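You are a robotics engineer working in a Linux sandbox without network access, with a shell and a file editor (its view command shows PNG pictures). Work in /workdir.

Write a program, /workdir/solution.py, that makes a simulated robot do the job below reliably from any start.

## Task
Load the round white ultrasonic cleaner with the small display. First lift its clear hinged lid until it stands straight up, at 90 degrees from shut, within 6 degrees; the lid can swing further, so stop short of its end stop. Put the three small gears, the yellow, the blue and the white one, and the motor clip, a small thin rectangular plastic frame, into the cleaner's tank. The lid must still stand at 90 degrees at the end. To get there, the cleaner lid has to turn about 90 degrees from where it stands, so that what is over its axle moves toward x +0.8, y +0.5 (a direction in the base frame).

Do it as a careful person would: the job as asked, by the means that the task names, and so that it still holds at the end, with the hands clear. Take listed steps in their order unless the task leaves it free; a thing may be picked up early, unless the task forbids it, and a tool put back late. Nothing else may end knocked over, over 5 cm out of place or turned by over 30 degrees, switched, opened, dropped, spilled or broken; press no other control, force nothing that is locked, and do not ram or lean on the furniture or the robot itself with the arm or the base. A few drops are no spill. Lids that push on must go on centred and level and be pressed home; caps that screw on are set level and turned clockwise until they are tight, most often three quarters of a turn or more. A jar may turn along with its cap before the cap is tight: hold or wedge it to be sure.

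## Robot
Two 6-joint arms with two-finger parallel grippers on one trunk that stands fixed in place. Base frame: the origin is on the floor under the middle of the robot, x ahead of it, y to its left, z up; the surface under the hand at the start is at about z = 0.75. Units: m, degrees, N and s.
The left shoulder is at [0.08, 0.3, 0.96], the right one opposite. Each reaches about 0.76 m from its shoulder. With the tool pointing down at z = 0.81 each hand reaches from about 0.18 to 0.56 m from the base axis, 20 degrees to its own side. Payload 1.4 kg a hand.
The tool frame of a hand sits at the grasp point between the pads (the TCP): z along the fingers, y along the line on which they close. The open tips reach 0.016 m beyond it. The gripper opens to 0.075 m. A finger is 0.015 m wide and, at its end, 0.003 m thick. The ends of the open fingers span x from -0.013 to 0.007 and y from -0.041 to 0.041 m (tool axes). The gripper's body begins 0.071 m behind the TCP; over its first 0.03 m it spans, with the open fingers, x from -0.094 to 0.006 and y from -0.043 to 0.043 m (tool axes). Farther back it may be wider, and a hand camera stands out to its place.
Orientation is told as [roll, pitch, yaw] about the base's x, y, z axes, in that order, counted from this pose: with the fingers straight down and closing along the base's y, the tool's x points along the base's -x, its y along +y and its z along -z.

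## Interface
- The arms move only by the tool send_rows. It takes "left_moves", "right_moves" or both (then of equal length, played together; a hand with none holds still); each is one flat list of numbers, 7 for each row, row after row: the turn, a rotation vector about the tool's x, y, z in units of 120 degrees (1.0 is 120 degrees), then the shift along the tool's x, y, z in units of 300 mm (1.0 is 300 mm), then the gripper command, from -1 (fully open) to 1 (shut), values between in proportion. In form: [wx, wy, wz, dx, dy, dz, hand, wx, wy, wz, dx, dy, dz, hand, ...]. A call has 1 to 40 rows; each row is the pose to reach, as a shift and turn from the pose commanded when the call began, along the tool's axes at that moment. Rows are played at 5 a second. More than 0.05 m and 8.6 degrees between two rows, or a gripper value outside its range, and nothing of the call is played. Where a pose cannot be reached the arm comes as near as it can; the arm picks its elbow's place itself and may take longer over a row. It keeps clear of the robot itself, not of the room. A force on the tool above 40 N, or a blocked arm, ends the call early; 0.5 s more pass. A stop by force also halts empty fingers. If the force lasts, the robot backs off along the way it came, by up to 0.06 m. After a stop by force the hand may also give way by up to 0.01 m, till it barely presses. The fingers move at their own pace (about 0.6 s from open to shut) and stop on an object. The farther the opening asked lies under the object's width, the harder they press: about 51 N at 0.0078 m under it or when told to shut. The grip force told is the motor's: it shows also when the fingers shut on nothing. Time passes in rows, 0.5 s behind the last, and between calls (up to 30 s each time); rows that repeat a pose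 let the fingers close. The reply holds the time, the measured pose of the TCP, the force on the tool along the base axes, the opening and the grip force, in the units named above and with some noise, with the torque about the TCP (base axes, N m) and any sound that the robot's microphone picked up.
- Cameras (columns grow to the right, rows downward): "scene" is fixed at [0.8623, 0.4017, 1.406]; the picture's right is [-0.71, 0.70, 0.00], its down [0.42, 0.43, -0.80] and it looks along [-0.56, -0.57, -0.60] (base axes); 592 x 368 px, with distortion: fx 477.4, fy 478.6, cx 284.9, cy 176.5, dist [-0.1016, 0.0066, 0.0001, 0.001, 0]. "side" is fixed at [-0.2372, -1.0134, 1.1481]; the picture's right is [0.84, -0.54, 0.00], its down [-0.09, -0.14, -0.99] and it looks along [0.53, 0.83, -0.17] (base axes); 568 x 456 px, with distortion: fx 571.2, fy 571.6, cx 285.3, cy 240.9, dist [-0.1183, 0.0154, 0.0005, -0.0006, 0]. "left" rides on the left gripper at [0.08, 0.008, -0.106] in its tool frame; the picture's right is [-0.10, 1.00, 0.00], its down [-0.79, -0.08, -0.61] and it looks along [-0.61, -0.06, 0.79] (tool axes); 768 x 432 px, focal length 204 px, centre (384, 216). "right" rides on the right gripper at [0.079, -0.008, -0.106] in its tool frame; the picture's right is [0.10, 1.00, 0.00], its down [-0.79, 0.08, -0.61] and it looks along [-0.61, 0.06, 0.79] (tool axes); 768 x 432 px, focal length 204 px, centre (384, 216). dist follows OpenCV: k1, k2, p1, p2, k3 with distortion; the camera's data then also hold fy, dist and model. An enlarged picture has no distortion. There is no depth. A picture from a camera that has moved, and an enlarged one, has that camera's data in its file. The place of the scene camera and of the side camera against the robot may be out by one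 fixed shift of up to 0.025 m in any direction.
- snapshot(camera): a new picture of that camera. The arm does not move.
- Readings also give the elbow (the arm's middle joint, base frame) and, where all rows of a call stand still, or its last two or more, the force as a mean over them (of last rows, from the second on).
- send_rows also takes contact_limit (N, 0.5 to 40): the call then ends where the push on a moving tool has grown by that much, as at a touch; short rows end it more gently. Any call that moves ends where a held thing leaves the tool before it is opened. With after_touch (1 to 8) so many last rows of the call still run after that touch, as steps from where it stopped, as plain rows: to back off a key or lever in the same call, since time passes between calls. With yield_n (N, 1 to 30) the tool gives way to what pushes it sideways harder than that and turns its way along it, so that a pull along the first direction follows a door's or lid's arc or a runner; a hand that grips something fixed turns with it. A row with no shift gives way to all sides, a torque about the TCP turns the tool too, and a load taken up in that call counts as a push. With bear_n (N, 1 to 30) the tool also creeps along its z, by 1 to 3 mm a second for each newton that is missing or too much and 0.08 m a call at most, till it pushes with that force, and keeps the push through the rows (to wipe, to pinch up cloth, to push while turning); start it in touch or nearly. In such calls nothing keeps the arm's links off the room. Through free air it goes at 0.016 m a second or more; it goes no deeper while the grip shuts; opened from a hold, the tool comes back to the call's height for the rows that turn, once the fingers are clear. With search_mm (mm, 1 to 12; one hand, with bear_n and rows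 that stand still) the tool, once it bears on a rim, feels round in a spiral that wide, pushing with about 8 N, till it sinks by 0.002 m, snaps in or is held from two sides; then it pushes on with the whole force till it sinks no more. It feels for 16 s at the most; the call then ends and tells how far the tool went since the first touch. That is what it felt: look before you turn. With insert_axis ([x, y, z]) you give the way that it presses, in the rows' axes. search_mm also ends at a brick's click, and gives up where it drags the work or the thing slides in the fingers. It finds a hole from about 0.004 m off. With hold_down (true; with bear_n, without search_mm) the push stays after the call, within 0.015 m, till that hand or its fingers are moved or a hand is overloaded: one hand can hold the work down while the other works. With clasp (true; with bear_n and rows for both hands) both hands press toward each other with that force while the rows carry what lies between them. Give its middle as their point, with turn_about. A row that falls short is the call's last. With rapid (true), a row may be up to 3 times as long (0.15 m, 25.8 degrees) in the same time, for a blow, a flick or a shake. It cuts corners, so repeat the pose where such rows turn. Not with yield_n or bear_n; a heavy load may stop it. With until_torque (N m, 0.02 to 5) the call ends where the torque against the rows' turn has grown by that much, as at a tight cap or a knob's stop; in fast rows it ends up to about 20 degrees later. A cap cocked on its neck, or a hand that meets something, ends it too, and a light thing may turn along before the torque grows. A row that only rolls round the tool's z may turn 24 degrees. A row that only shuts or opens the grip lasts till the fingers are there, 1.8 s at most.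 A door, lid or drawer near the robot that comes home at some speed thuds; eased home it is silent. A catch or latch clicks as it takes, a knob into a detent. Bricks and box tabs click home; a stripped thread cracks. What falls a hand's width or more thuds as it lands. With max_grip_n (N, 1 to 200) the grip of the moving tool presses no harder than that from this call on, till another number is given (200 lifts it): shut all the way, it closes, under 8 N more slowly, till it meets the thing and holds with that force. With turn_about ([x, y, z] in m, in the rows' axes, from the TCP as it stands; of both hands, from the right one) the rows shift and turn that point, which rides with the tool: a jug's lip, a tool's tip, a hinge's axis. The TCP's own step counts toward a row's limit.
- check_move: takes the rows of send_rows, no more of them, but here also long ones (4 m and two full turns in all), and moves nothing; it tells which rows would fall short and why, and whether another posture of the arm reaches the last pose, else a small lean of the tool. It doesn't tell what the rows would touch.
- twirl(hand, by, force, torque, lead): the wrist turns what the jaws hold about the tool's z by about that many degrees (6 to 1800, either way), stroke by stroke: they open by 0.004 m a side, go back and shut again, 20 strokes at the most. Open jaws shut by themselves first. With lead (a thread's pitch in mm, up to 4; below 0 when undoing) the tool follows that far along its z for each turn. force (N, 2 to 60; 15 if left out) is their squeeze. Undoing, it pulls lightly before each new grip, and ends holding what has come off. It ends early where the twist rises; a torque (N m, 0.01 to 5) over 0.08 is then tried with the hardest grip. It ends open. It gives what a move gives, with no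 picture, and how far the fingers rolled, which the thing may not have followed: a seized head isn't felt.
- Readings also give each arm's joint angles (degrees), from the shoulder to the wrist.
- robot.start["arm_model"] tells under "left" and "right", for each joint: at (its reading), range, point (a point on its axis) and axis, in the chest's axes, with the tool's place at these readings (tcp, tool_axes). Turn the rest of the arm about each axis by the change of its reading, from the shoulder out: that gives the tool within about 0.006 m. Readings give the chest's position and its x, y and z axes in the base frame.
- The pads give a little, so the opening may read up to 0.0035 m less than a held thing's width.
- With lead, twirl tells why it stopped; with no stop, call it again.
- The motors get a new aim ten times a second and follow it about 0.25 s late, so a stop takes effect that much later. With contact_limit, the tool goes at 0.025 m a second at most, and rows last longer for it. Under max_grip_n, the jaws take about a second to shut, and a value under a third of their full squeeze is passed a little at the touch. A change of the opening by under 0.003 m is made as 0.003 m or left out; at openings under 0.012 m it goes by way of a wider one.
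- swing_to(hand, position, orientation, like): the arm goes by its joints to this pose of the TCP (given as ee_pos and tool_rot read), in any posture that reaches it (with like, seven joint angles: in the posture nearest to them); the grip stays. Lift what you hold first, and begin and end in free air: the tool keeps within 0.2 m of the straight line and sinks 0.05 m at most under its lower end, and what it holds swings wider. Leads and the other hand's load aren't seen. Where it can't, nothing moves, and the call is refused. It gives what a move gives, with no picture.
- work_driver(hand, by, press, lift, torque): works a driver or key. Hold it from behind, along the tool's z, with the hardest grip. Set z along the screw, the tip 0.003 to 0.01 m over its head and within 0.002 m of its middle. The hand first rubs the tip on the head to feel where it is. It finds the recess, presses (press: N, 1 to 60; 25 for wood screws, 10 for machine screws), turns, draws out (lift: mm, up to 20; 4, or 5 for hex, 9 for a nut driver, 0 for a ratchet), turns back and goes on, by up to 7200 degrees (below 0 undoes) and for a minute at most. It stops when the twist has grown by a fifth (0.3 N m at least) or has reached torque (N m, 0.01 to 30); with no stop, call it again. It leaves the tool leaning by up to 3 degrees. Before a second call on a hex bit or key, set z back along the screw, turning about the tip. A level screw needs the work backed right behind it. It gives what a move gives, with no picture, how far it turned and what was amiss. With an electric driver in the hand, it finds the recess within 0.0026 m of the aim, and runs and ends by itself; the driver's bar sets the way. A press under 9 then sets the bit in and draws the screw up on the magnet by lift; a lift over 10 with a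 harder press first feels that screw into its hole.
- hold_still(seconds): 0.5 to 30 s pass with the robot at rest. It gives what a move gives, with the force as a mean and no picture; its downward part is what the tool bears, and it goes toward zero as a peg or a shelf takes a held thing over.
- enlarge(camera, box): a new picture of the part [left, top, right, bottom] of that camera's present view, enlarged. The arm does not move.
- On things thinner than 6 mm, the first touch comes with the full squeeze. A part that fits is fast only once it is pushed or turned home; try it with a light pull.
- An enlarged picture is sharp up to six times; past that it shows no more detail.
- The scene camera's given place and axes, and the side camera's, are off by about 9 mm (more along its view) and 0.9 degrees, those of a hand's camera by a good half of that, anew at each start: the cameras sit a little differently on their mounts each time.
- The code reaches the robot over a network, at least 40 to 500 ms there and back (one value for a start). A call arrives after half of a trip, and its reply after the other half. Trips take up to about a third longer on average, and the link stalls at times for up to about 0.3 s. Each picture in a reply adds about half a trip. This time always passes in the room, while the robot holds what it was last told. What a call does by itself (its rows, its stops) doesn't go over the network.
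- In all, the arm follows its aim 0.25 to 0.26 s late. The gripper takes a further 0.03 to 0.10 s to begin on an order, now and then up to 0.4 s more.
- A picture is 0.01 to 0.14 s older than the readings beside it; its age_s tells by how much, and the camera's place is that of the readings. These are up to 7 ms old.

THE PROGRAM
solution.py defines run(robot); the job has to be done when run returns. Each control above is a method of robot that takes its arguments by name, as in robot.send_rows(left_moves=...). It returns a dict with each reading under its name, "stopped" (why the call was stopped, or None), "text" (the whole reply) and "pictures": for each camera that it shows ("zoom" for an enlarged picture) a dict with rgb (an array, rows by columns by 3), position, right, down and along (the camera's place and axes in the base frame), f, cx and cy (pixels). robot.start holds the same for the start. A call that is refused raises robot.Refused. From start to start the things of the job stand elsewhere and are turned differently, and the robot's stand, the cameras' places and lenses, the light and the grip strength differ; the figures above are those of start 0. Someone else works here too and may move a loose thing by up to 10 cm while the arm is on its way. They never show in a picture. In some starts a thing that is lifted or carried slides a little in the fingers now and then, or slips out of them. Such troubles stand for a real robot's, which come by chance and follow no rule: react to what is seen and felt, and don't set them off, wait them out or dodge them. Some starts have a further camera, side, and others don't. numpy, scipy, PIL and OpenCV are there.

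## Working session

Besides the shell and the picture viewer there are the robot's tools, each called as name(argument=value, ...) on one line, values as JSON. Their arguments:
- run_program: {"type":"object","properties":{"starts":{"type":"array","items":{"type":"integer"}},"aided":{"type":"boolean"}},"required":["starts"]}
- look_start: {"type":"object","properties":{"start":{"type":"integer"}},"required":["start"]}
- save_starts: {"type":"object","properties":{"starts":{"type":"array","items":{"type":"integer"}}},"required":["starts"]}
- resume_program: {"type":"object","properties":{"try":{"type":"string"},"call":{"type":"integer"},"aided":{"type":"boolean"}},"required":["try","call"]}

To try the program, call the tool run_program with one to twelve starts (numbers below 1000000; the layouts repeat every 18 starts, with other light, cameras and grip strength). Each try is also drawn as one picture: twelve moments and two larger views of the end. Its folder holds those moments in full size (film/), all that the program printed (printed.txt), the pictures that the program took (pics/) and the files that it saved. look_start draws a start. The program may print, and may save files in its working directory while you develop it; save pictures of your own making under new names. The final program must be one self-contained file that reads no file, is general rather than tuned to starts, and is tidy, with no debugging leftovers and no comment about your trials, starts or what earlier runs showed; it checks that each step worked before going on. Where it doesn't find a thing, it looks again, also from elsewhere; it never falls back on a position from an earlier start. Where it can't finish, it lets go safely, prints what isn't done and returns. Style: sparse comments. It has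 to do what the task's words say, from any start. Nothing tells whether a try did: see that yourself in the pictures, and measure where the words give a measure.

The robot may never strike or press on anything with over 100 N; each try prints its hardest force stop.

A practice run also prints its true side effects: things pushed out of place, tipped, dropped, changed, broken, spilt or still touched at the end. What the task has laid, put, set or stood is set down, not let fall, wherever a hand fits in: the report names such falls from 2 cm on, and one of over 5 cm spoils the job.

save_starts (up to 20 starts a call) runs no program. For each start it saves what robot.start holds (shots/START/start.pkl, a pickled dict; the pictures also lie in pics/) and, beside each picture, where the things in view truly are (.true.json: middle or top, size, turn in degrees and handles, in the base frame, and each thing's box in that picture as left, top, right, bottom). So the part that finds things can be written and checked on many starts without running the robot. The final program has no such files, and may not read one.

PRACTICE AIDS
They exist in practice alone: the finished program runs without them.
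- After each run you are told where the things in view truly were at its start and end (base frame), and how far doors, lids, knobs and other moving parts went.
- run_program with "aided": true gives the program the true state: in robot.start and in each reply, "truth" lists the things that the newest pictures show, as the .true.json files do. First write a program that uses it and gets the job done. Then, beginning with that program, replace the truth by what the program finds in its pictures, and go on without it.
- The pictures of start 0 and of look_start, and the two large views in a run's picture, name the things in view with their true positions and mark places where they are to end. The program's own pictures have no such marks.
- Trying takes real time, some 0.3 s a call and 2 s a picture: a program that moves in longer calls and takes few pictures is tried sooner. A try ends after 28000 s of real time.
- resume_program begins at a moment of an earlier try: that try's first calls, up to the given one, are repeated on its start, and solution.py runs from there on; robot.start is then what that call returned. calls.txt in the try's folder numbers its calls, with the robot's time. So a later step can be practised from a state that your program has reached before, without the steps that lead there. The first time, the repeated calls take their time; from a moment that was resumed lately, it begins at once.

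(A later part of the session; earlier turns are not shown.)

```bash
cd /workdir && cat src/e_cleaner.py src/f_parts.py
```

```text
# The cleaner, measured from the middle of its rim with x toward the lid's tab.
BODY, MOUTH, LID, RIM, DEPTH = 0.066, 0.053, 0.063, 0.088, 0.057
LID_ANGLES = np.arange(0, 108, 0.5)
BAND = (-0.0154, -0.0084)
PIVOT = np.array([-0.069, 0, 0.003])
TAB = np.array([[0.0597, -0.0127, 0.001], [0.0762, 0.0127, 0.005]])
HINGE = np.array([[-0.073, -0.013, 0.001], [-0.055, 0.013, 0.006]])
DISPLAY = np.array([[0.0747, -0.0363, -0.052], [0.095, 0.0055, -0.052]])
PANEL = np.array([[0.05, -0.047, -RIM], [0.103, 0.044, -0.049]])


def outline(corners, eye, count=8):
    """Points round a flat box as it is seen from eye, and the outward directions across the view."""
    middle, half = corners.mean(0), (corners[1] - corners[0]) / 2
    out = np.repeat([[1, 0, 0], [-1, 0, 0], [0, 1, 0], [0, -1, 0]], count, 0)
    edge = np.cross(UP, out)
    points = middle + half * (out + edge * np.tile(np.linspace(-0.8, 0.8, count), 4)[:, None])
    across = unit(np.cross(edge, points - eye))
    across *= np.where((across * out).sum(1, keepdims=True) < 0, -1, 1)
    return points + half * UP * np.sign(across), across


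def contrast(picture, points, across, width, full=0.5):
    """How much lighter the picture is on the side that across points to, from -1 to 1."""
    light, dark = (picture.sample(picture.shade, points + side * width * across) for side in (1, -1))
    return np.tanh((light - dark) / full)


def band_spots(pictures):
    """The likeliest places of the cleaner, by its dark band, best first."""
    step = 0.003
    grid = plane_grid((0.5, 0), 0.45, step, TABLE + RIM + np.mean(BAND))
    i, j = np.indices(grid.shape[:2], dtype=np.float32)
    votes = 0
    for p in pictures:
        below, band, above = (p.sample(p.shade, grid + z * UP) for z in (-0.008, 0, 0.008))
        ridge = np.nan_to_num(np.clip(np.minimum(below, above) - band, -0.1, 0.4))
        facing = np.arctan2(p.view.place[1] - grid[..., 1], p.view.place[0] - grid[..., 0])
        angles = (np.float32(facing + a) for a in np.radians(np.arange(-60, 61, 5)))
        seen = sum(cv2.remap(ridge, j + BODY / step * np.sin(a), i + BODY / step * np.cos(a), cv2.INTER_LINEAR)
                   for a in angles)
        votes = votes + np.maximum(seen / 25, 0) ** 2
    peaks = (votes == ndimage.maximum_filter(votes, 21)) & (votes > max(0.015, 0.4 * votes.max()))
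    return grid[peaks][np.argsort(-votes[peaks])][:3]


class Cleaner:
    """The cleaner's pose and its lid's angle, fitted to edges in pictures."""

    def __init__(self, spot):
        self.pose = np.array([spot[0], spot[1], TABLE + RIM, 0, 0, 0])
        self.angle = 0.0

    @staticmethod
    def axes_of(pose):
        return turn(pose[..., 3:] * [1, 1, 0]) @ turn(pose[..., 3:] * UP)

    @property
    def middle(self):
        return self.pose[:3]

    @property
    def axes(self):
        return self.axes_of(self.pose)

    def lid_frame(self, angle):
        """Origin and axes that carry the shut lid's measures to this angle."""
        swing = turn(np.radians(angle)[..., None] * [0, -1, 0])
        return self.middle + (PIVOT - swing @ PIVOT) @ self.axes.T, self.axes @ swing

    @property
    def floor(self):
        return self.middle - DEPTH * self.axes[:, 2]

    def angle_of(self, point):
        """The angle at which the lid's plane passes through a point."""
        x, _, z = (point - self.middle) @ self.axes - PIVOT
        return np.degrees(np.arctan2(z, x))

    def edges(self, picture, fittings):
        """The edges that a picture should show: points, directions across, and whether their sign is known."""
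        eye = (picture.view.place - self.middle) @ self.axes
        ring = along(np.arange(0, 360, 5))
        near = ring[ring @ eye > BODY + 0.015]
        edges = [(near * BODY + z * UP, 0 * near + side * UP, True) for z, side in zip(BAND, (-1, 1))]
        edges.append((ring * MOUTH, 0.7 * ring, False))
        if fittings:
            points, across = outline(DISPLAY, eye, 12)
            to_eye = (eye - points) / (eye - points)[:, 2:]
            sight = points[:, None] + to_eye[:, None] * np.linspace(0, -DISPLAY[0, 2], 8)[:, None]
            seen = np.linalg.norm(sight[..., :2], axis=-1).min(1) > BODY + 0.002
            edges.append((points[seen], across[seen], True))
            if self.angle < 1:
                edges += [(*outline(corners, eye), True) for corners in (TAB, HINGE)]
        return [edge for edge in edges if len(edge[0])]

    def scorer(self, pictures, widths, fittings=True):
        """A function that tells how well poses near the present one agree with the pictures."""
        expected = [(picture, edge) for picture in pictures for edge in self.edges(picture, fittings)]

        def score(poses):
            axes, total = self.axes_of(poses).swapaxes(1, 2), 0
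            for picture, (points, across, signed) in expected:
                for width in widths:
                    seen = contrast(picture, poses[:, None, :3] + points @ axes, across @ axes, width)
                    total = total + np.nansum(seen - 0.15 if signed else 0.5 * np.abs(seen) - 0.1, 1)
            return total / len(widths) - 0.5 * ((poses[:, 3:5] / 0.03) ** 2).sum(1)
        return score

    def fit(self, pictures):
        """Find the pose from a rough place. Gives the score for each picture."""
        for widths, size in (((0.002, 0.004), 0.003), ((0.0007, 0.002), 0.001), ((0.0006, 0.0015), 0.0005)):
            self.pose = climb(self.scorer(pictures, widths, False), self.pose, size * np.array([1, 1, 1, 10, 10, 0]))[0]
        yaws, scores = np.radians(np.arange(0, 360, 10)), []
        for yaw in yaws:
            self.pose[5] = yaw
            poses = self.pose + np.radians(np.arange(-5, 5.0))[:, None] * np.eye(6)[5]
            scores.append(self.scorer(pictures, (0.001, 0.002))(poses).max())
        self.pose[5] = yaws[np.argmax(scores)]
        self.pose, score = climb(self.scorer(pictures, (0.0008, 0.002)), self.pose, [0] * 5 + [0.06], 8, 50)
        return score / len(pictures)

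    def shift_seen(self, picture):
        """How far off its place a picture shows the cleaner, or None if it is not there."""
        score = self.scorer([picture], (0.0008, 0.002))

        def plausible(poses):
            return score(poses) - ((poses - self.pose) ** 2).sum(1) / 0.0025 ** 2
        pose, total = climb(plausible, self.pose, [0.003] * 3 + [0] * 3, 14, 200)
        return (pose - self.pose)[:3] if total > 4 else None

    def lid_scores(self, picture, shift):
        """How well a picture shows the lid's faint rim and its tab at each of the lid's angles."""
        ring, scores = along(np.arange(-142.5, 143, 3)), []
        for origin, axes in zip(*self.lid_frame(LID_ANGLES)):
            eye = (picture.view.place - shift - origin) @ axes
            rim = ring * LID + PIVOT[2] * UP
            points, across = outline(TAB, eye)
            points, across = np.vstack([rim, points]), np.vstack([unit(np.cross(np.cross(UP, ring), rim - eye)), across])
            seen = contrast(picture, (shift + origin + points @ axes.T)[None], across @ axes.T, 0.002, 0.15)
            arcs = np.abs(np.nan_to_num(seen).reshape(-1, 8).mean(1))
            scores.append(arcs[:-4].sum() + 2 * arcs[-4:].sum())
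        return np.array(scores)

    def distance(self, points, lid=True):
        """Signed distance of points from the cleaner."""
        local = (points - self.middle) @ self.axes
        r, z = np.hypot(local[..., 0], local[..., 1]), local[..., 2]
        wall = np.maximum(r - BODY, MOUTH + 0.05 * np.minimum(z, 0) - r)
        gaps = [corner_distance(wall, z), corner_distance(r - BODY, z + DEPTH), box_distance(local, PANEL),
                box_distance(local, HINGE)]
        if lid:
            gaps.append(self.lid_distance(points, self.angle))
        return np.min(gaps, 0)

    def lid_distance(self, points, angle, tab=True):
        origin, axes = self.lid_frame(angle)
        local = (points - origin[..., None, :]) @ axes
        disc = corner_distance(np.hypot(local[..., 0], local[..., 1]) - LID, np.abs(local[..., 2] - 0.0035) - 0.0035)
        return np.minimum(disc, box_distance(local, TAB)) if tab else disc


def corner_distance(*beyond):
    """Signed distance from a solid, given how far points lie beyond each of its square sides."""
    return np.sqrt(sum(np.maximum(b, 0) ** 2 for b in beyond)) + np.minimum(np.max(beyond, 0), 0)


def box_distance(points, corners):
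    return corner_distance(*np.moveaxis(np.maximum(corners[0] - points, points - corners[1]), -1, 0))


# For each gear: its teeth, the radius at which they show best, and the range of its green-over-blue tint.
GEARS = {"yellow gear": (31, 0.0084, (-0.17, 1.5)), "blue gear": (26, 0.0073, (-1.8, -0.5)),
         "white gear": (29, 0.0079, (-0.55, -0.24))}
CLIP = "motor clip"
PARTS = [*GEARS, CLIP]
BARS, CLIP_HALF = np.array([0.0165, 0.012]), np.array([0.0205, 0.016])
DISC_TOP, BAR_TOP = 0.003, 0.0045


class Sighting:
    """A part seen in a picture; the clip's yaw is the heading of its long sides."""

    def __init__(self, name, place, score, yaw=0.0):
        self.name, self.place, self.score, self.yaw = name, place, score, yaw

    def half_width(self, direction):
        if self.name != CLIP:
            return GEARS[self.name][1] + 0.0006 + 0 * direction[..., 0]
        return np.abs(direction @ along(np.array([self.yaw, self.yaw + 90])).T) @ CLIP_HALF

    def corners(self, margin=0.0):
        """Points that enclose the part."""
        if self.name == CLIP:
            half = np.r_[CLIP_HALF + 2 * margin, 0]
            ring = box(-half, half)[::2] @ turn(np.radians(self.yaw) * UP).T
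        else:
            ring = along(np.arange(0, 360, 45)) * (GEARS[self.name][1] + 0.001 + margin)
        return np.vstack([self.place + ring + z * UP for z in (0, 0.007)])


def offsets(half, step):
    return plane_grid((0, 0), half, step, 0)[..., :2]


def mean_over(image, where):
    return cv2.filter2D(image, -1, np.float32(where / where.sum()))


def frame_kernel(yaw, step, gap, width):
    """Weights that take the mean beside the clip's bars from the mean on them, inside and outside."""
    xy = offsets(0.024 + gap, step) @ along(np.array([yaw, yaw + 90]))[:, :2].T
    beyond = (np.abs(xy) - BARS).max(-1)
    on, inner, outer = (np.exp(-((beyond - d) / width) ** 2) for d in (0, -gap, gap))
    return np.float32(on / on.sum() - inner / inner.sum()), np.float32(on / on.sum() - outer / outer.sum())


def tint_fits(name, tint):
    low, high = GEARS[name][2]
    return np.clip(1 + np.minimum(tint[..., 1] - low, high - tint[..., 1]) / 0.1, 0, 1) * (tint[..., 0] < 0)


def peaks(name, scores, grid, least, yaws=None):
    top = (scores == cv2.dilate(scores, np.ones((25, 25)))) & (scores > least)
    floor = np.array([1, 1, 0])
    return [Sighting(name, grid[i, j] * floor + TABLE * UP, scores[i, j], 0 if yaws is None else yaws[i, j])
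            for i, j in np.argwhere(top)[:20]]


def glimpses(picture, centre, half):
    """Things on the table that have the size, shape and colour of one of the parts."""
    step = 0.001
    grid = plane_grid(centre, half, step, TABLE + DISC_TOP)
    foreign = np.nan_to_num(picture.sample(picture.foreign, grid), nan=0.5)
    tint = picture.sample(picture.tint, grid, 0)
    shade = picture.sample(np.nan_to_num(picture.shade), grid, 0)
    r = np.linalg.norm(offsets(0.015, step), axis=-1)
    disc, core, ring = r < 0.0068, r < 0.005, (r > 0.0115) & (r < 0.0145)
    blob = mean_over(foreign, disc) - mean_over(foreign, ring)
    lighter = mean_over(shade, core) - mean_over(shade, ring)
    found = []
    for name in GEARS:
        bright = np.clip((lighter + (1.0 if name == "blue gear" else 0.35)) / 0.3, 0, 1)
        found += peaks(name, np.float32(blob * bright * tint_fits(name, mean_over(tint, core))), grid, 0.35)
    yaws = np.arange(0, 180, 10)
    kernels = (frame_kernel(yaw, step, 0.0055, 0.0012) for yaw in yaws)
    frames = np.array([np.minimum(*(cv2.filter2D(foreign, -1, k) for k in pair)) for pair in kernels])
    return found + peaks(CLIP, frames.max(0), grid, 0.35, yaws[frames.argmax(0)])


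def toothed(picture, name, centre, half):
    """The place near centre that best shows this gear's teeth and colour."""
    teeth, radius, _ = GEARS[name]
    step = 0.00025
    grid = plane_grid(centre, half + 0.01, step, centre[2] + DISC_TOP)
    shade = picture.sample(picture.shade, grid)
    seen = np.float32(np.isfinite(shade))
    shade = np.nan_to_num(shade)
    shade = seen * np.tanh((shade - cv2.blur(shade, (9, 9)) / (cv2.blur(seen, (9, 9)) + 1e-6)) / 0.2)
    xy = offsets(0.01, step)
    r, angle = np.linalg.norm(xy, axis=-1), np.arctan2(xy[..., 1], xy[..., 0])
    rim = np.exp(-((r - radius) / 0.0005) ** 2)
    waves = (cv2.filter2D(shade, -1, np.float32(rim * wave(teeth * angle) / rim.sum())) for wave in (np.cos, np.sin))
    scores = np.hypot(*waves) * tint_fits(name, mean_over(picture.sample(picture.tint, grid, 0), r < 0.005))
    scores[np.linalg.norm((grid - centre)[..., :2], axis=-1) > half] = 0
    best = np.unravel_index(scores.argmax(), scores.shape)
    return Sighting(name, grid[best] - DISC_TOP * UP, 2.5 * scores[best])


def framed(picture, centre, half):
    """The place near centre that best shows the clip's four bars."""
    step = 0.0005
    grid = plane_grid(centre, half + 0.028, step, centre[2] + BAR_TOP)
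    layers = [picture.sample(picture.shade, grid) / 0.5, picture.sample(picture.tint[..., 1], grid) / 0.3]
    layers = [np.nan_to_num(layer, nan=np.nanmedian(layer)) for layer in layers if np.isfinite(layer).any()]
    best = Sighting(CLIP, centre, 0)
    for yaw in np.arange(0, 180, 4):
        kernels = frame_kernel(yaw, step, 0.0028, 0.0006)
        sides = [[cv2.filter2D(layer, -1, k) for k in kernels] for layer in layers]
        scores = sum((np.maximum(np.minimum(a, b), np.minimum(-a, -b)) for a, b in sides), 0 * grid[..., 0])
        scores[np.linalg.norm((grid - centre)[..., :2], axis=-1) > half] = 0
        if scores.max() > best.score:
            best = Sighting(CLIP, grid[np.unravel_index(scores.argmax(), scores.shape)] - BAR_TOP * UP, scores.max(), yaw)
    return best


def locate(picture, name, centre, half):
    """The best sighting of a part that lies at the height of centre and near it, in an enlarged picture."""
    return framed(picture, centre, half) if name == CLIP else toothed(picture, name, centre, half)
```

```bash
cd /workdir && cat src/g_room.py src/h_plans.py
```

```text
CEILING = TABLE + 0.07  # Loose things on the table are taken to be no taller.
STAND = np.array([[-0.2, -0.44, 0.0], [0.165, 0.44, 0.878]])
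LINK_RADIUS = 0.04


class Clutter:
    """What may stand round a part: all the space through which no picture shows bare table."""

    STEP = 0.0025

    def __init__(self, part, pictures, fresh, cleaner):
        heights = np.arange(TABLE + self.STEP, CEILING, self.STEP)
        cells = plane_grid(part.place, 0.17, self.STEP, 0) + heights[:, None, None, None] * UP
        self.corner = cells[0, 0, 0]

        def bare(picture, mask, where):
            return picture.sample(mask, where.reshape(-1, *where.shape[2:])).reshape(where.shape[:-1])

        free = np.zeros(cells.shape[:-1], bool)
        for picture in pictures:
            free |= bare(picture, picture.wood, cells) > 0.9
        seen_free, seen = False, False
        for picture in fresh:
            mask = np.where(picture.hidden, np.nan, picture.wood).astype(np.float32)
            cv2.fillConvexPoly(mask, cv2.convexHull(picture.project(part.corners(0.002)).astype(np.int32)), 1)
            values = bare(picture, mask, cells)
            free |= values > 0.9
            seen_free, seen = seen_free | (values[:3] > 0.5), seen | np.isfinite(values[:3])
        free[:3] &= seen_free | ~seen
        free |= np.linalg.norm((cells - cleaner.middle)[..., :2], axis=-1) < BODY + 0.008
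        solid = ndimage.binary_opening(~free, np.ones((1, 2, 2)))
        solid = np.logical_or.accumulate(solid[::-1])[::-1]
        solid[:, [0, -1]] = solid[:, :, [0, -1]] = True
        depth = ndimage.distance_transform_edt(solid)
        self.field = self.STEP * np.where(solid, 0.5 - depth, ndimage.distance_transform_edt(~solid) - 0.5)

    def distance(self, points):
        index = np.moveaxis((points - self.corner) / self.STEP, -1, 0)[[2, 0, 1]]
        aside = ndimage.map_coordinates(self.field, index, order=1, mode="nearest")
        above = points[..., 2] - CEILING
        return np.where(above > 0, np.hypot(np.maximum(aside, 0), above), aside)


def carried(p, rot, points):
    """Points of the tool frame in the base frame, for poses in batches."""
    return p[..., None, :] + points @ rot.swapaxes(-1, -2)


def link_points(joints):
    """Points along the forearm, which is cranked upward at the elbow, and along the wrist."""
    shoulder, elbow, wrist = (joints[..., j:j + 1, :] for j in (1, 2, 3))
    crank = elbow + 0.06 * unit(np.cross(wrist - elbow, np.cross(UP, elbow - shoulder + wrist - shoulder)))
    return np.concatenate([elbow, crank + np.linspace(0, 1, 7)[:, None] * (wrist - crank), joints[..., 4:, :]], -2)


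class Room:
    """What the arms must keep clear of, and ways round it."""

    def __init__(self, arms):
        self.arms, self.cleaner = arms, None

    def fixed_distance(self, arm, points, cleaner=True):
        gaps = [box_distance(points, STAND)]
        for other in self.arms:
            if other is not arm:
                p, rot, joints, _ = other.model.frames(other.q)
                balls = np.vstack([link_points(joints), carried(p, rot, np.array([[-0.03, 0, -0.04], [0.06, 0, -0.11]]))])
                gaps.append(cKDTree(balls).query(points)[0] - 0.075)
        if cleaner and self.cleaner:
            gaps.append(self.cleaner.distance(points))
        return np.min(gaps, 0)

    def link_gap(self, arm, q):
        return self.fixed_distance(arm, link_points(arm.model.frames(q)[2])).min(-1) - LINK_RADIUS

    def gap(self, arm, q):
        """How far the arm and its load are from anything, the loose things taken at their tallest."""
        points = carried(*arm.model.frames(q)[:2], np.vstack([hand_points(arm.opening), arm.load]))
        ceiling = CEILING if self.cleaner else TABLE + RIM + 0.01
        gaps = np.minimum(self.fixed_distance(arm, points), points[..., 2] - ceiling)
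        return np.minimum(gaps.min(-1), self.link_gap(arm, q))

    def route(self, arm, goal):
        """Joint angles to go through to the goal, keeping clear."""
        ends = np.array([arm.q, goal])
        end_places, end_gaps = arm.model.frames(ends)[0], self.gap(arm, ends)

        def clear(a, b, margin):
            q = np.linspace(a, b, int(np.abs(b - a).max() / 0.04) + 3)
            away = np.linalg.norm(arm.model.frames(q)[0][:, None] - end_places, axis=-1)
            return (self.gap(arm, q) > np.minimum(margin, (0.7 * end_gaps - 0.002 + 0.1 * away).min(1))).all()

        def length(a, b):
            return np.linalg.norm((a - b) * [2, 2, 2, 1, 1, 0.5], axis=-1)

        if clear(arm.q, goal, 0.02):
            return [goal]
        blend = arm.q + RANDOM.uniform(-0.1, 1.1, (400, 1)) * (goal - arm.q)
        stops = blend + RANDOM.normal(size=(400, 6)) * RANDOM.uniform(0.05, 0.6, (400, 1))
        stops = np.clip(stops, arm.chain.low, arm.chain.high)
        stops = stops[self.gap(arm, stops) > 0.025]
        stops = stops[np.argsort(length(stops, arm.q) + length(stops, goal))][:120]
        for margin in (0.02, 0.01):
            outward, inward = [], []
            for stop in stops:
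                leaves, arrives = clear(arm.q, stop, margin), clear(stop, goal, margin)
                if leaves and arrives:
                    return [stop, goal]
                outward += [stop] * int(leaves)
                inward += [stop] * int(arrives)
            for a, b in sorted(((a, b) for a in outward[:15] for b in inward[:15]), key=lambda pair: length(*pair)):
                if clear(a, b, margin):
                    return [a, b, goal]
        raise Trouble("no clear way for the arm")

    def viewpoint(self, arm, target, radius, distance, merit, avoid):
        """The score and the joint angles of the best look at a ball; merit rates directions from it to the camera."""
        n = 1500
        rot = attitude(heading(target - arm.chain.points[0]), RANDOM.uniform(-10, 75, n))
        rot = rot @ turn(RANDOM.normal(0, 0.25, (n, 1)) * [1, 0, 0]) @ turn(RANDOM.uniform(-1.9, 1.9, (n, 1)) * UP)
        ranges = distance * RANDOM.uniform(0.95, 1.5, n)
        rays = unit(np.c_[RANDOM.uniform(-0.45, np.maximum(0.14 - radius / ranges, -0.4)), RANDOM.uniform(-0.35, 0.35, n),
                          np.ones(n)])
        p = target - (rot @ (arm.model.camera_place + rays * ranges[:, None])[..., None])[..., 0]
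        toward = -(rot @ rays[..., None])[..., 0]
        q, good = arm.reach(p, rot)
        scores = merit(toward) - ranges / distance - 0.15 * np.abs(q - arm.q).max(1) - 0.6 * np.abs(rot[:, 2, 1])
        for eye in avoid:
            scores -= 2 * np.maximum(0, 0.6 - np.linalg.norm(toward - unit(eye - target), axis=1))
        if self.cleaner and np.linalg.norm((target - self.cleaner.middle)[:2]) > BODY:
            sight = target + toward[:, None] * np.linspace(0.02, 0.15, 10)[:, None]
            scores -= 2 * (self.cleaner.distance(sight).min(1) < 0.005)
        if good.any():
            good[good] = self.gap(arm, q[good]) > 0.025
        scores[~good] = -np.inf
        return scores.max(), q[scores.argmax()]


TAB_GRIP, PAD = np.array([0.0725, 0, 0.003]), np.array([0.0005, 0, 0.011])
TAB_OPENING, TAB_WAY, RELEASE = 0.044, 0.035, 0.007


class Plan:
    """A pose of the tool, reached along a straight line from p + away."""

    def __init__(self, arm, p, rot, away, opening, gap, cost):
        self.arm, self.p, self.rot, self.away = arm, p, rot, away
        self.opening, self.gap, self.cost = opening, gap, cost

    def joints(self, share):
        return self.arm.reach(self.p + share * self.away, self.rot)[0]


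def crowding(gap, enough):
    return 3 * np.maximum(0, 1 - gap / enough) ** 2


def strain(arm, q):
    """A cost for joints near their limits."""
    return np.maximum(0, 1 - np.minimum(q - arm.chain.low, arm.chain.high - q) / 0.2).sum(-1)


def best_plan(room, arm, p, rot, away, opening, gap, cost):
    """The cheapest of these ways in that the arm can go, or None."""
    for batch in np.split(np.argsort(cost), range(300, len(cost), 300)):
        q, reached = arm.reach(p[batch, None] + np.linspace(0, 1, 3)[:, None] * away[batch, None], rot[batch, None])
        links = room.link_gap(arm, q).min(1)
        total = cost[batch] + 0.5 * strain(arm, q).max(1) + crowding(links, 0.015)
        total[~reached.all(1) | (links < 0)] = np.inf
        if np.isfinite(total).any():
            i = batch[total.argmin()]
            return Plan(arm, p[i], rot[i], away[i], opening[i], gap[i], total.min())
    return None


def plan_grasp(room, arm, part, clutter):
    """A way to pinch a part where it lies."""
    radial = heading(part.place - arm.chain.points[0])
    yaw, tilt, spare = (g.ravel() for g in np.meshgrid(np.arange(-120, 121, 6), np.arange(-10, 56, 5), [0.004, 0.008]))
    rot = attitude(radial + yaw, tilt)
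    p = part.place - pinch_offset(rot)
    away = unit(UP - rot[:, :, 2])
    away *= (CEILING + 0.025 - TABLE) / away[:, 2:]
    opening = np.minimum(2 * (part.half_width(rot[:, :, 1]) + spare), OPEN)
    cost = np.abs(tilt - 8) / 40 + np.abs(yaw) / 250 + 0.6 * (spare < 0.005)
    if part.name == CLIP:
        askew = np.abs((radial + yaw - part.yaw + 90) % 180 - 90)
        cost += (np.minimum(askew, 90 - askew) / 20) ** 2 + 0.4 * (askew > 45)
    keep = arm.reach(p, rot)[1]
    if not keep.any():
        return None
    p, rot, away, opening, cost = p[keep], rot[keep], away[keep], opening[keep], cost[keep]
    hand, gap = carried(p, rot, hand_points(opening)), np.inf
    for share in (0, 0.15, 0.4, 0.7, 1):
        points = hand + share * away[:, None]
        gap = np.minimum(gap, np.minimum(clutter.distance(points), room.fixed_distance(arm, points) - 0.003).min(1))
    return best_plan(room, arm, p, rot, away, opening, gap, cost + crowding(gap, 0.009))


def plan_placing(room, arm, opening, load, held, taken):
    """A way to set a load, picked up with the tool's axes at held, on the tank's floor beside the parts taken."""
    cleaner, n = room.cleaner, 12000
    yaw = heading(cleaner.middle - arm.chain.points[0]) + RANDOM.uniform(-120, 120, n)
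    rot = attitude(yaw, RANDOM.uniform(-5, 55, n)) @ turn(RANDOM.normal(0, 0.2, (n, 1)) * [1, 0, 0])
    spot = along(RANDOM.uniform(0, 360, n)) * RANDOM.uniform(0, 0.036, (n, 1))
    drop = RANDOM.uniform(0.003, 0.008, n)
    hand = hand_points(opening + RELEASE)
    p = cleaner.floor + spot @ cleaner.axes.T
    overlap, size = np.zeros(n), np.linalg.norm(load - load.mean(0), axis=1).mean()
    for other in taken:
        apart = (p - other.place) * [1, 1, 0]
        overlap += np.maximum(0, size + other.half_width(unit(apart)) - np.linalg.norm(apart, axis=1))
    height = np.maximum(drop - (hand @ rot[:, 2].T).min(0), 0.001 - (load @ rot[:, 2].T).min(0))
    p = p - (rot @ load.mean(0)) * [1, 1, 0] + height[:, None] * UP
    fall, slant = height + rot[:, 2] @ load.mean(0), np.arccos(np.clip(rot[:, 2] @ held[2], -1, 1))
    cost = slant + 100 * fall + 50 * overlap - 20 * np.linalg.norm(spot, axis=1)
    away = np.tile((DEPTH + 0.028) * UP, (n, 1))
    gap, keep = np.full(n, np.inf), np.arange(n)
    for share in (0, 0.3, 0.6, 1):
        points = carried(p[keep] + share * away[keep], rot[keep], np.vstack([hand, load]))
        points[..., 2] = np.maximum(points[..., 2], cleaner.floor[2] + 0.015)
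        gap[keep] = np.minimum(gap[keep], cleaner.distance(points).min(1))
        keep = keep[gap[keep] > 0.004]
        if not len(keep):
            return None
    cost += crowding(gap, 0.012)
    return best_plan(room, arm, p[keep], rot[keep], away[keep], np.full(len(keep), opening + RELEASE), gap[keep], cost[keep])


def lid_poses(cleaner, angle, flip, tilt, lean):
    """Poses that hold the lid's tab by its sides."""
    rot = cleaner.axes @ attitude(180 + flip, tilt) @ turn(np.radians(lean)[..., None] * [1, 0, 0])
    origin, axes = cleaner.lid_frame(angle)
    return origin + axes @ TAB_GRIP - rot @ PAD, rot


def tab_plan(arm, p, rot):
    return Plan(arm, p, rot, TAB_WAY * unit(UP - rot[:, 2]), TAB_OPENING, 0, 0)


def plan_lid(room, arm, goal):
    """The cost and the steps (angle, flip, tilt, lean) of the best way to take the lid to an angle by its tab."""
    cleaner, best = room.cleaner, (np.inf, None)
    angles = np.linspace(cleaner.angle, goal, int(abs(goal - cleaner.angle) / 10.1) + 2)
    tilt, lean = (g.ravel() for g in np.meshgrid(np.arange(-25, 71, 5), np.arange(-20, 21, 4)))
    change = ((tilt[:, None] - tilt) / 14) ** 2 + ((lean[:, None] - lean) / 8) ** 2
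    for flip in (0, 180):
        total, came_from = np.zeros(len(tilt)), []
        for angle in angles:
            p, rot = lid_poses(cleaner, angle, flip, tilt, lean)
            q, reached = arm.reach(p, rot)
            if not reached.any():
                total += np.inf
                break
            hand = carried(p, rot, hand_points(2 * TAB[1, 1]))
            gap = np.minimum(cleaner.distance(hand, lid=False), cleaner.lid_distance(hand, angle, tab=False)).min(1)
            others = np.minimum(room.fixed_distance(arm, hand, cleaner=False), hand[..., 2] - CEILING).min(1)
            cost = crowding(gap, 0.003) + crowding(others, 0.01) + (lean / 10) ** 2 + ((tilt - 35) / 60) ** 2
            cost += 0.5 * strain(arm, q) + np.where(reached, 0, np.inf)
            if angle in angles[[0, -1]]:
                cost += np.where(arm.reach(p + TAB_WAY * unit(UP - rot[:, :, 2]), rot)[1], 0, np.inf)
            came_from.append((total + change).argmin(1))
            total = (total + change).min(1) + cost
        if total.min() < best[0]:
            states = [total.argmin()]
            for back in came_from[:0:-1]:
                states.insert(0, back[states[0]])
            best = total.min(), np.c_[angles, flip + 0 * angles, tilt[states], lean[states]]
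    return best


def free_spots(room, pictures):
    """Bare places on the table that both arms reach, best first."""
    step = 0.005
    grid = plane_grid((0.5, 0), 0.3, step, TABLE)
    wood = np.array([p.sample(p.wood, grid) for p in pictures])
    bare = (wood > 0.9).sum(0) >= np.maximum(2, 0.3 * np.isfinite(wood).sum(0))
    bare &= np.linalg.norm((grid - room.cleaner.middle)[..., :2], axis=-1) > BODY + 0.02
    far = np.max([np.linalg.norm((grid - arm.chain.points[0])[..., :2], axis=-1) for arm in room.arms], 0)
    space = step * ndimage.distance_transform_edt(bare)
    merit = np.minimum(space, 0.06) - 0.3 * np.maximum(far, 0.5)
    best = (merit == ndimage.maximum_filter(merit, 5)) & (space > 0.03)
    return grid[best][np.argsort(-merit[best])][:6]
```

```bash
cd /workdir && cat src/i_job.py; cat tracer.py dev.py pv.py mk.sh build.sh
```

```text
UPRIGHT = 90.0
# Poses of the right hand for a first look round: x, y, z, the tilt away from the arm's base, and the roll.
ROUND = [(0.33, -0.30, 0.93, 0, 0), (0.30, -0.17, 0.95, 0, -8), (0.35, -0.03, 0.94, 5, -33), (0.40, -0.08, 0.92, 0, 47),
         (0.48, -0.16, 0.93, 12, -8), (0.58, -0.17, 0.905, 27, 55), (0.61, -0.24, 0.895, 30, 0), (0.40, -0.24, 0.90, 0, -60)]


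def steep(toward):
    return 3 * (np.minimum(toward[:, 2], 0.93) - 0.93)


class Scout:
    """Moves the cameras and keeps what they have seen."""

    def __init__(self, robot):
        self.arms = [Arm(robot, side) for side in ("right", "left")]
        self.room = Room(self.arms)
        self.calibration = Calibration([arm.model for arm in self.arms])
        self.pictures, self.hints, self.doubts, self.last_seen = [], [], [], {}

    def travel(self, arm, goal, opening=None):
        for other in self.arms:
            if other is not arm:
                self.park(other)
        arm.follow(self.room.route(arm, goal), 0.03 if len(arm.load) else 0.04, opening)

    def park(self, arm):
        if np.abs(arm.q - arm.chain.home).max() > 0.1:
            arm.follow(self.room.route(arm, arm.chain.home), 0.04)

    def note(self, picture):
        """Use a wide picture to calibrate the arm and to learn where parts may lie."""
        picture.view.update()
        self.calibration.add(picture)
        self.pictures.append(picture)
        self.hints += glimpses(picture, picture.view.place + 0.2 * picture.view.axes[:, 2], 0.25)

    def look(self, arm):
        picture = arm.look(WIDE)
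        self.note(picture)
        arm.view = picture.view
        return picture

    def survey(self, arm):
        """Look round from fixed poses, which also calibrates the arm."""
        if arm.view:
            return
        mirror, pictures = np.sign(-arm.chain.points[0, 1]), [arm.look(WIDE)]
        for x, y, z, tilt, roll in ROUND:
            p = np.array([x, mirror * y, z])
            rot = attitude(heading(p - arm.chain.points[0]), tilt) @ turn(np.radians(-mirror * roll) * UP)
            q, reached = arm.reach(p, rot)
            if reached and self.room.gap(arm, q) > 0.02:
                self.travel(arm, q, OPEN)
                pictures.append(arm.look(WIDE))
        arm.model.wood, arm.model.tips_seen = wood_colour(pictures), find_fingertips(pictures)
        self.calibration.adjust()
        for picture in pictures:
            self.note(picture)
        arm.view = pictures[-1].view

    def view(self, target, radius, distance, merit=steep, avoid=()):
        """Bring a camera to where it sees a ball well, and take a wide picture. Gives the arm."""
        offers = [(*self.room.viewpoint(arm, target, radius, distance, merit, avoid), arm) for arm in self.arms[:1]]
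        if offers[0][0] < -2.8:
            score, q = self.room.viewpoint(self.arms[1], target, radius, distance, merit, avoid)
            offers.append((score - 1, q, self.arms[1]))
        score, q, arm = max(offers, key=lambda offer: offer[0])
        if not np.isfinite(score):
            raise Trouble("no place to look from")
        self.survey(arm)
        self.travel(arm, q)
        self.look(arm)
        return arm

    def find_cleaner(self):
        for arm in self.arms:
            self.survey(arm)
            for spot in band_spots(self.pictures):
                cleaner = Cleaner(spot)
                if cleaner.fit(self.pictures) < 4:
                    continue
                self.room.cleaner, close = cleaner, []
                for _ in range(2):
                    eyes = [picture.view.place for picture in close]
                    viewer = self.view(spot, 0.1, 0.24, lambda toward: -3 * np.abs(toward[:, 2] - 0.82), eyes)
                    close.append(viewer.look_at(spot, 0.1))
                cleaner.fit(self.pictures + close)
                if any(cleaner.shift_seen(picture) is not None for picture in close):
                    return
        raise Trouble("the cleaner is not to be seen")

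    def cleaner_shift(self, arm):
        """What to add to a place at the cleaner to get the hand there, from a new look."""
        cleaner = self.room.cleaner
        shift = cleaner.shift_seen(self.look(arm))
        if shift is None:
            raise Trouble("the cleaner is not where it was")
        return shift - arm.drift(cleaner.middle)

    def measure_lid(self):
        """Measure the lid's angle against the cleaner's body, from the side."""
        cleaner, eyes, scores = self.room.cleaner, [], np.zeros(len(LID_ANGLES))
        target, outward = cleaner.middle + cleaner.axes @ [-0.03, 0, 0.05], cleaner.axes[:, 0]

        def sideways(toward):
            return 1.5 * (toward[:, 2] - 0.6) - 3 * np.abs(np.abs(toward @ outward) - 0.4)
        for _ in range(3):
            picture = self.view(target, 0.11, 0.26, sideways, eyes).look_at(target, 0.12)
            eyes.append(picture.view.place)
            shift = cleaner.shift_seen(picture)
            if shift is not None:
                scores += cleaner.lid_scores(picture, shift)
        self.lid_seen = LID_ANGLES[scores.argmax()]

    def likeliest(self, name):
        """The place with the most and best glimpses of a part, and their weight."""
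        hints = [hint for hint in self.hints if hint.name == name]
        if not hints:
            return None, 0
        places, weights = np.array([hint.place for hint in hints]), np.array([hint.score for hint in hints]) ** 6
        support = (np.linalg.norm(places[:, None] - places, axis=-1) < 0.008) * weights
        total = support.sum(1) * [0.1 ** len(self.looks_in_vain(name, place)) for place in places]
        return np.average(places, 0, support[total.argmax()]), total.max()

    def looks_in_vain(self, name, spot):
        return [eye for part, place, eye in self.doubts if part == name and np.linalg.norm(place - spot) < 0.015]

    def forget(self, spot):
        self.hints = [hint for hint in self.hints if np.linalg.norm(hint.place - spot) > 0.012]

    def confirm(self, arm, name, spot):
        """The part, if an enlarged picture shows it near a spot on the table."""
        picture = arm.look_at(spot, 0.04)
        part = locate(picture, name, spot, 0.015)
        shape = max([g.score for g in glimpses(picture, part.place, 0.03)
                     if g.name == name and np.linalg.norm(g.place - part.place) < 0.005], default=0)
        if part.score + shape > (1.35 if name == CLIP else 1.0):
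            part.picture, self.last_seen[name] = picture, part.place
            return part
        if picture.sample(picture.wood, plane_grid(spot, 0.014, 0.001, TABLE)).mean() > 0.93:
            self.forget(spot)
        else:
            self.doubts.append((name, spot, picture.view.place))
        return None

    def find(self, name):
        """Look at likely places, and from new standpoints, till the part is confirmed on the table."""
        centre = self.last_seen.get(name, self.room.cleaner.middle) * [1, 1, 0] + TABLE * UP
        places = [np.array([x, y, TABLE]) for x in (0.3, 0.45, 0.6, 0.72) for y in (-0.35, -0.2, -0.05, 0.1)]
        places = [centre] + sorted(places, key=lambda place: np.linalg.norm(place - centre))
        for _ in range(28):
            spot, weight = self.likeliest(name)
            if weight < 0.08 and places:
                self.view(places.pop(0), 0.12, 0.24)
            elif weight > 0.004:
                part = self.confirm(self.view(spot, 0.04, 0.18, steep, self.looks_in_vain(name, spot)), name, spot)
                if part:
                    return part
        raise Trouble("the " + name + " is not to be seen")

    def find_in_tank(self, names):
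        """Those of the named parts that are seen in the tank."""
        floor, eyes, found = self.room.cleaner.floor, [], {}
        while len(eyes) < 2 and len(found) < len(names):
            picture = self.view(floor, 0.05, 0.22, lambda toward: 6 * (toward[:, 2] - 1), eyes).look_at(floor, 0.055)
            eyes.append(picture.view.place)
            for name in names:
                part = locate(picture, name, floor, 0.042)
                if part.score > (0.6 if name == CLIP else 0.45):
                    found[name] = part
        return found


class Job:
    """The steps of the job, each checked and tried again where it fails."""

    def __init__(self, robot):
        self.scout = Scout(robot)
        self.arms, self.room, self.loaded = self.scout.arms, self.scout.room, {}

    def approach(self, plan, opening=None):
        self.scout.travel(plan.arm, plan.joints(1), opening)
        plan.arm.way_out = plan

    def withdraw(self, arm):
        """Go back up the line that the hand came down."""
        plan = arm.way_out
        if not len(arm.load) and arm.asked < plan.opening:
            arm.set_jaws(plan.opening, 4)
        arm.go(plan.p + plan.away, plan.rot, 0.02)
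        arm.way_out = None

    def swing_lid(self, arm, steps):
        """Pinch the lid's tab by its sides and take it along its arc."""
        cleaner = self.room.cleaner
        plan = tab_plan(arm, *lid_poses(cleaner, *steps[0]))
        self.approach(plan, TAB_OPENING)
        shift = self.scout.cleaner_shift(arm)
        arm.close_in(plan.p + shift, plan.rot, 0.5 * plan.away, [0.002, 0.003, 0.002])
        arm.set_jaws(0, 7, max_grip_n=5)
        if abs(arm.opening - 2 * TAB[1, 1]) > 0.005:
            raise Trouble("the fingers missed the lid's tab")

        def pinch_angle():
            p, rot = arm.pose()
            return cleaner.angle_of(p + rot @ PAD - shift)
        offset = pinch_angle() - cleaner.angle
        shares = np.linspace(0, len(steps) - 1, 4 * len(steps))[1:]
        fine = np.stack([np.interp(shares, np.arange(len(steps)), column) for column in steps.T], 1)
        p, rot = map(np.array, zip(*(lid_poses(cleaner, *step) for step in fine + [offset, 0, 0, 0])))
        try:
            arm.follow(arm.reach(p + shift, rot)[0], 0.008)
            short = UPRIGHT - (pinch_angle() - offset)
            if abs(short) > 1:
                arm.go(lid_poses(cleaner, *fine[-1] + [offset + 0.7 * short, 0, 0, 0])[0] + shift, rot[-1], 0.008)
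        finally:
            cleaner.angle, arm.way_out = pinch_angle() - offset, tab_plan(arm, *arm.pose())
        self.withdraw(arm)

    def open_lid(self):
        arm = self.arms[0]
        steps = plan_lid(self.room, arm, UPRIGHT)[1]
        if steps is None:
            raise Trouble("the lid is out of reach")
        self.swing_lid(arm, steps)
        self.scout.measure_lid()

    def choose_grasp(self, part):
        """The best grasp, if need be after more looks at what stands round the part."""
        fresh = [self.scout.pictures[-1], part.picture]
        for looks_left in (2, 1, 0):
            clutter, plans = Clutter(part, self.scout.pictures, fresh, self.room.cleaner), []
            for arm in self.arms:
                plans += filter(None, [plan_grasp(self.room, arm, part, clutter)])
                if plans and plans[0].gap > 0.001:
                    break
            plan = max(plans, key=lambda plan: plan.gap, default=None)
            if plan is None or plan.gap > (0.004 if looks_left else -0.004):
                break
            if looks_left:
                arm = self.scout.view(part.place, 0.04, 0.18, steep, [picture.view.place for picture in fresh[::2]])
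                seen = self.scout.confirm(arm, part.name, part.place)
                fresh += [self.scout.pictures[-1], seen.picture] if seen else []
        if plan is None or plan.gap < -0.004:
            raise Trouble("the " + part.name + " is out of reach")
        return plan

    def pick(self, part):
        """Pinch a part and lift it. Gives the plan that was followed."""
        plan = self.choose_grasp(part)
        arm = plan.arm
        self.scout.survey(arm)
        self.approach(plan, plan.opening)
        slant = np.degrees(np.arccos(-plan.rot[2, 2]))
        if slant < 40:
            arm.go(plan.p + np.interp(slant, [15, 45], [0.4, 1]) * plan.away, plan.rot, 0.025)
        self.scout.look(arm)
        seen = self.scout.confirm(arm, part.name, part.place)
        if seen is None or np.linalg.norm(seen.place - part.place) > 0.006:
            raise Trouble("the " + part.name + " has been moved")
        shift = seen.place - part.place - arm.drift(plan.p)
        arm.close_in(plan.p + shift, plan.rot, 0.2 * plan.away, [0.002, 0.003, 0.003], press=0.005)
        arm.set_jaws(0, 7, max_grip_n=12)
        if not EMPTY < arm.opening < 2 * part.half_width(plan.rot[:, 1]) + 0.004:
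            raise Trouble("the fingers missed the " + part.name)
        arm.load = (part.corners() - plan.p) @ plan.rot
        self.scout.forget(part.place)
        self.withdraw(arm)
        return plan

    def set_down(self, plan, shift):
        """Lower the load along the plan's line and let it go. Gives the place where it then lies."""
        arm = plan.arm
        arm.go(plan.p + shift + 0.3 * plan.away, plan.rot, 0.015)
        arm.close_in(plan.p + shift, plan.rot, 0.2 * plan.away, [0.005, 0.005, 0.005])
        place, arm.load = plan.p + plan.rot @ arm.load.mean(0), NOTHING
        self.withdraw(arm)
        return place

    def load(self, name):
        grasp = self.pick(self.scout.find(name))
        arm = grasp.arm
        plan = plan_placing(self.room, arm, arm.opening, arm.load, grasp.rot, self.loaded.values())
        if plan is None:
            raise Trouble("the tank is out of reach")
        self.approach(plan)
        place = self.set_down(plan, self.scout.cleaner_shift(arm))
        self.loaded[name] = self.scout.find_in_tank([name]).get(name, Sighting(name, place, 0))

    def recover(self):
        """Get the hands back into free air after a step has failed."""
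        for arm in self.arms:
            if arm.opening < EMPTY:
                arm.load = NOTHING
            if arm.way_out:
                self.withdraw(arm)
            if not arm.in_step:
                arm.regain_step()

    def run(self):
        self.scout.find_cleaner()
        self.open_lid()
        for name in PARTS:
            for _ in range(3):
                try:
                    self.load(name)
                    break
                except Trouble:
                    if len(self.arms[0].load):
                        self.scout.last_seen[name] = self.arms[0].pose()[0]
                    self.recover()
        self.scout.find_in_tank(PARTS)
        self.scout.measure_lid()
        self.scout.park(self.arms[0])


def run(robot):
    Job(robot).run()


import sys, traceback
LOG=dict(pics=[],events=[],truth={});LINES=[]
def say(*a):
    LINES.append(' '.join(str(x) for x in a))
def wrap(owner,name,after):
    old=getattr(owner,name) if not isinstance(owner,dict) else owner[name]
    def new(*a,**k):
        r=old(*a,**k);after(r,*a,**k);return r
    if isinstance(owner,dict): owner[name]=new
    else: setattr(owner,name,new)
def callers():
    f=sys._getframe(2);out=[]
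    while f:
        if f.f_code.co_name not in('new','<module>','run','callers'):out.append(f.f_code.co_name)
        f=f.f_back
    return '<'.join(out[:3])
def ang(R): return 'y%.0f t%.0f l%.0f'%(heading(np.cross(R[:,1],UP)),np.degrees(np.arctan2(-R[2,0],-R[2,2])),np.degrees(np.arcsin(R[2,1])))
JOB=[None]
def cl():
    c=JOB[0].room.cleaner
    return None if c is None else (c.pose.copy(),c.angle)
def on_look(r,arm,w): LOG['pics'].append([callers(),r,cl(),len(LINES),dict(LOG['truth'])])
wrap(Arm,'look',on_look)
def on_read(r,arm,reply):
    for t in reply.get('truth') or []:
        if t['name'] in('spur gear','motor clip','cleaner lid','ultrasonic cleaner'): LOG['truth'][t['name'],t.get('size',[0])[0]]=t
    if reply.get('stopped'): say('  STOP',reply['stopped'],reply['text'][:300])
wrap(Arm,'read',on_read)
def on_go(r,arm,p,rot,speed,opening=None):
    say('   go',callers(),'miss',(p-arm.pose()[0])*1000,'F',arm.reply[arm.side+'_ft_force'],'w%.1f'%(arm.opening*1000),'t%.0f'%arm.reply['clock'])
wrap(Arm,'go',on_go)
wrap(Arm,'set_jaws',lambda r,arm,o,*a,**k:say('   jaws %.1f -> %.1f'%(o*1000,arm.opening*1000),arm.reply[arm.side+'_grip_force'],'N'))
wrap(Arm,'drift',lambda r,arm,p:say('   drift',r*1000,'links',arm.view.links))
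wrap(Room,'route',lambda r,*a:len(r)>1 and say('   via',len(r)-1))
wrap(Scout,'survey',lambda r,j,arm:j.pictures[-1].view is arm.view and LOG['pics'][-1][0].startswith('survey') and not LINES[-1:]==['x'] and not any(l.startswith('survey '+arm.side) for l in LINES) and say('survey',arm.side,[p.view.links for p in j.pictures],'tips',len(arm.model.tips_seen)))
wrap(Cleaner,'fit',lambda r,c,pics:say(' fit',np.array(r),c.pose[:3]*1000,np.degrees(c.pose[3:])))
wrap(Cleaner,'shift_seen',lambda r,c,p:say('   shift',callers()[:12],None if r is None else r@c.axes*1000))
def on_lid(r,c,p,shift):
    k=r.argmax();say('   lidview#%d %.1f score %.1f rival %.1f'%(len(LOG['pics'])-1,LID_ANGLES[k],r[k],r[np.abs(LID_ANGLES-LID_ANGLES[k])>6].max()),(p.view.place-c.middle)@c.axes*100)
wrap(Cleaner,'lid_scores',on_lid)
wrap(globals(),'locate',lambda r,pic,name,c,h:say('  locate#%d'%(len(LOG['pics'])-1),name,'%.2f'%r.score,r.place[:2]*1000,'off',(r.place-c)[:2]*1000,'links',JOB[0].scout.pictures[-1].view.links,'el %.0f'%np.degrees(np.arcsin(unit(pic.view.place-c)[2])),'z%.0f'%(c[2]*1000)))
wrap(globals(),'plan_lid',lambda r,room,arm,g:say(' lidplan',arm.side,'%.1f'%r[0],None if r[1] is None else r[1][[0,-1]].ravel()))
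for nm in('plan_grasp','plan_placing'):
    wrap(globals(),nm,lambda r,room,arm,*a,nm=nm:say(' ',nm,arm.side,None if r is None else 'cost %.1f gap %.0f open %.0f %s'%(r.cost,r.gap*1000,r.opening*1000,ang(r.rot))))
wrap(Scout,'measure_lid',lambda r,j,*a:say('LID kin %.1f'%j.room.cleaner.angle,'seen',getattr(j,'lid_seen',None),'true',LOG['truth'].get(('cleaner lid',0),{}).get('now')))
_init=Trouble.__init__
def _t(self,*a): say('TROUBLE',*a,callers());_init(self,*a)
Trouble.__init__=_t
_ji=Job.__init__
def _j(self,robot): JOB[0]=self;_ji(self,robot)
Job.__init__=_j
_run=run
def run(robot):
    t=time.process_time()
    try: _run(robot)
    except Exception: print(traceback.format_exc()[-1500:]);say(traceback.format_exc())
    finally:
        j=JOB[0];print('clock %.0f cpu %.0f pics %d'%(max(a.reply['clock'] for a in j.arms),time.process_time()-t,len(LOG['pics'])),[l[:90] for l in LINES if l.startswith(('TROUBLE','  STOP','LID'))])
        for e in LOG['pics']: e[1]=freeze(e[1])
        LOG['errors']=[a.model.errors for a in j.arms];LOG['cleaner']=cl()
        pickle.dump(LOG,open('log.pkl','wb'));open('trace.txt','w').write('\n'.join(LINES)+'\n')


import pickle, types, time
np.set_printoptions(precision=1, suppress=True, linewidth=200)
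def freeze(p):
    v=p.view
    return dict(jpg=cv2.imencode('.png',p.rgb)[1],k=p.k,place=v.place,axes=v.axes,q=v.q,opening=v.opening,mount=v.model.mount(),links=v.links,nominal=(v.model.camera_place,v.model.camera_axes),wood=getattr(v.model,'wood',None),slack=v.slack)
def thaw(d):
    p=Picture.__new__(Picture);p.rgb=cv2.imdecode(d['jpg'],1);p.k=d['k']
    m=types.SimpleNamespace(mount=lambda:d['mount'],camera_place=d['nominal'][0],camera_axes=d['nominal'][1],wood=d.get('wood'))
    p.view=View.__new__(View);p.view.__dict__.update(place=d['place'],axes=d['axes'],q=d['q'],opening=d['opening'],model=m,links=d['links'],slack=d.get('slack'));return p
"""pv.py RUN name idx... : sheet of logged pictures"""
import sys
from ld import *
def log(run):
    L=pickle.load(open(glob.glob('runs/%s*/log.pkl'%run)[0],'rb'))
    for e in L['pics']:e[1]=thaw(e[1])
    return L
if __name__=='__main__':
    L=log(sys.argv[1])
    if len(sys.argv)==2:
        print(' '.join('%d:%s'%(i,e[0].replace('look_at','Z').replace('look<','W<').split('<')[0]+'.'+e[0].split('<')[1][:7]) for i,e in enumerate(L['pics'])))
    else:
        ims=[]
        for i in map(int,sys.argv[4:]):
            im=L['pics'][i][1].rgb.copy();cv2.putText(im,str(i),(5,30),0,1,(255,0,0),2);ims.append(im)
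        sheet('a',ims,int(sys.argv[2]),float(sys.argv[3]))
#!/bin/bash
cd /workdir; ./build.sh; cat lib.py dev.py tracer.py $1 > solution.py; python3 -m py_compile solution.py
#!/bin/bash
cd /workdir; cat src/[a-z]_*.py > lib.py
```

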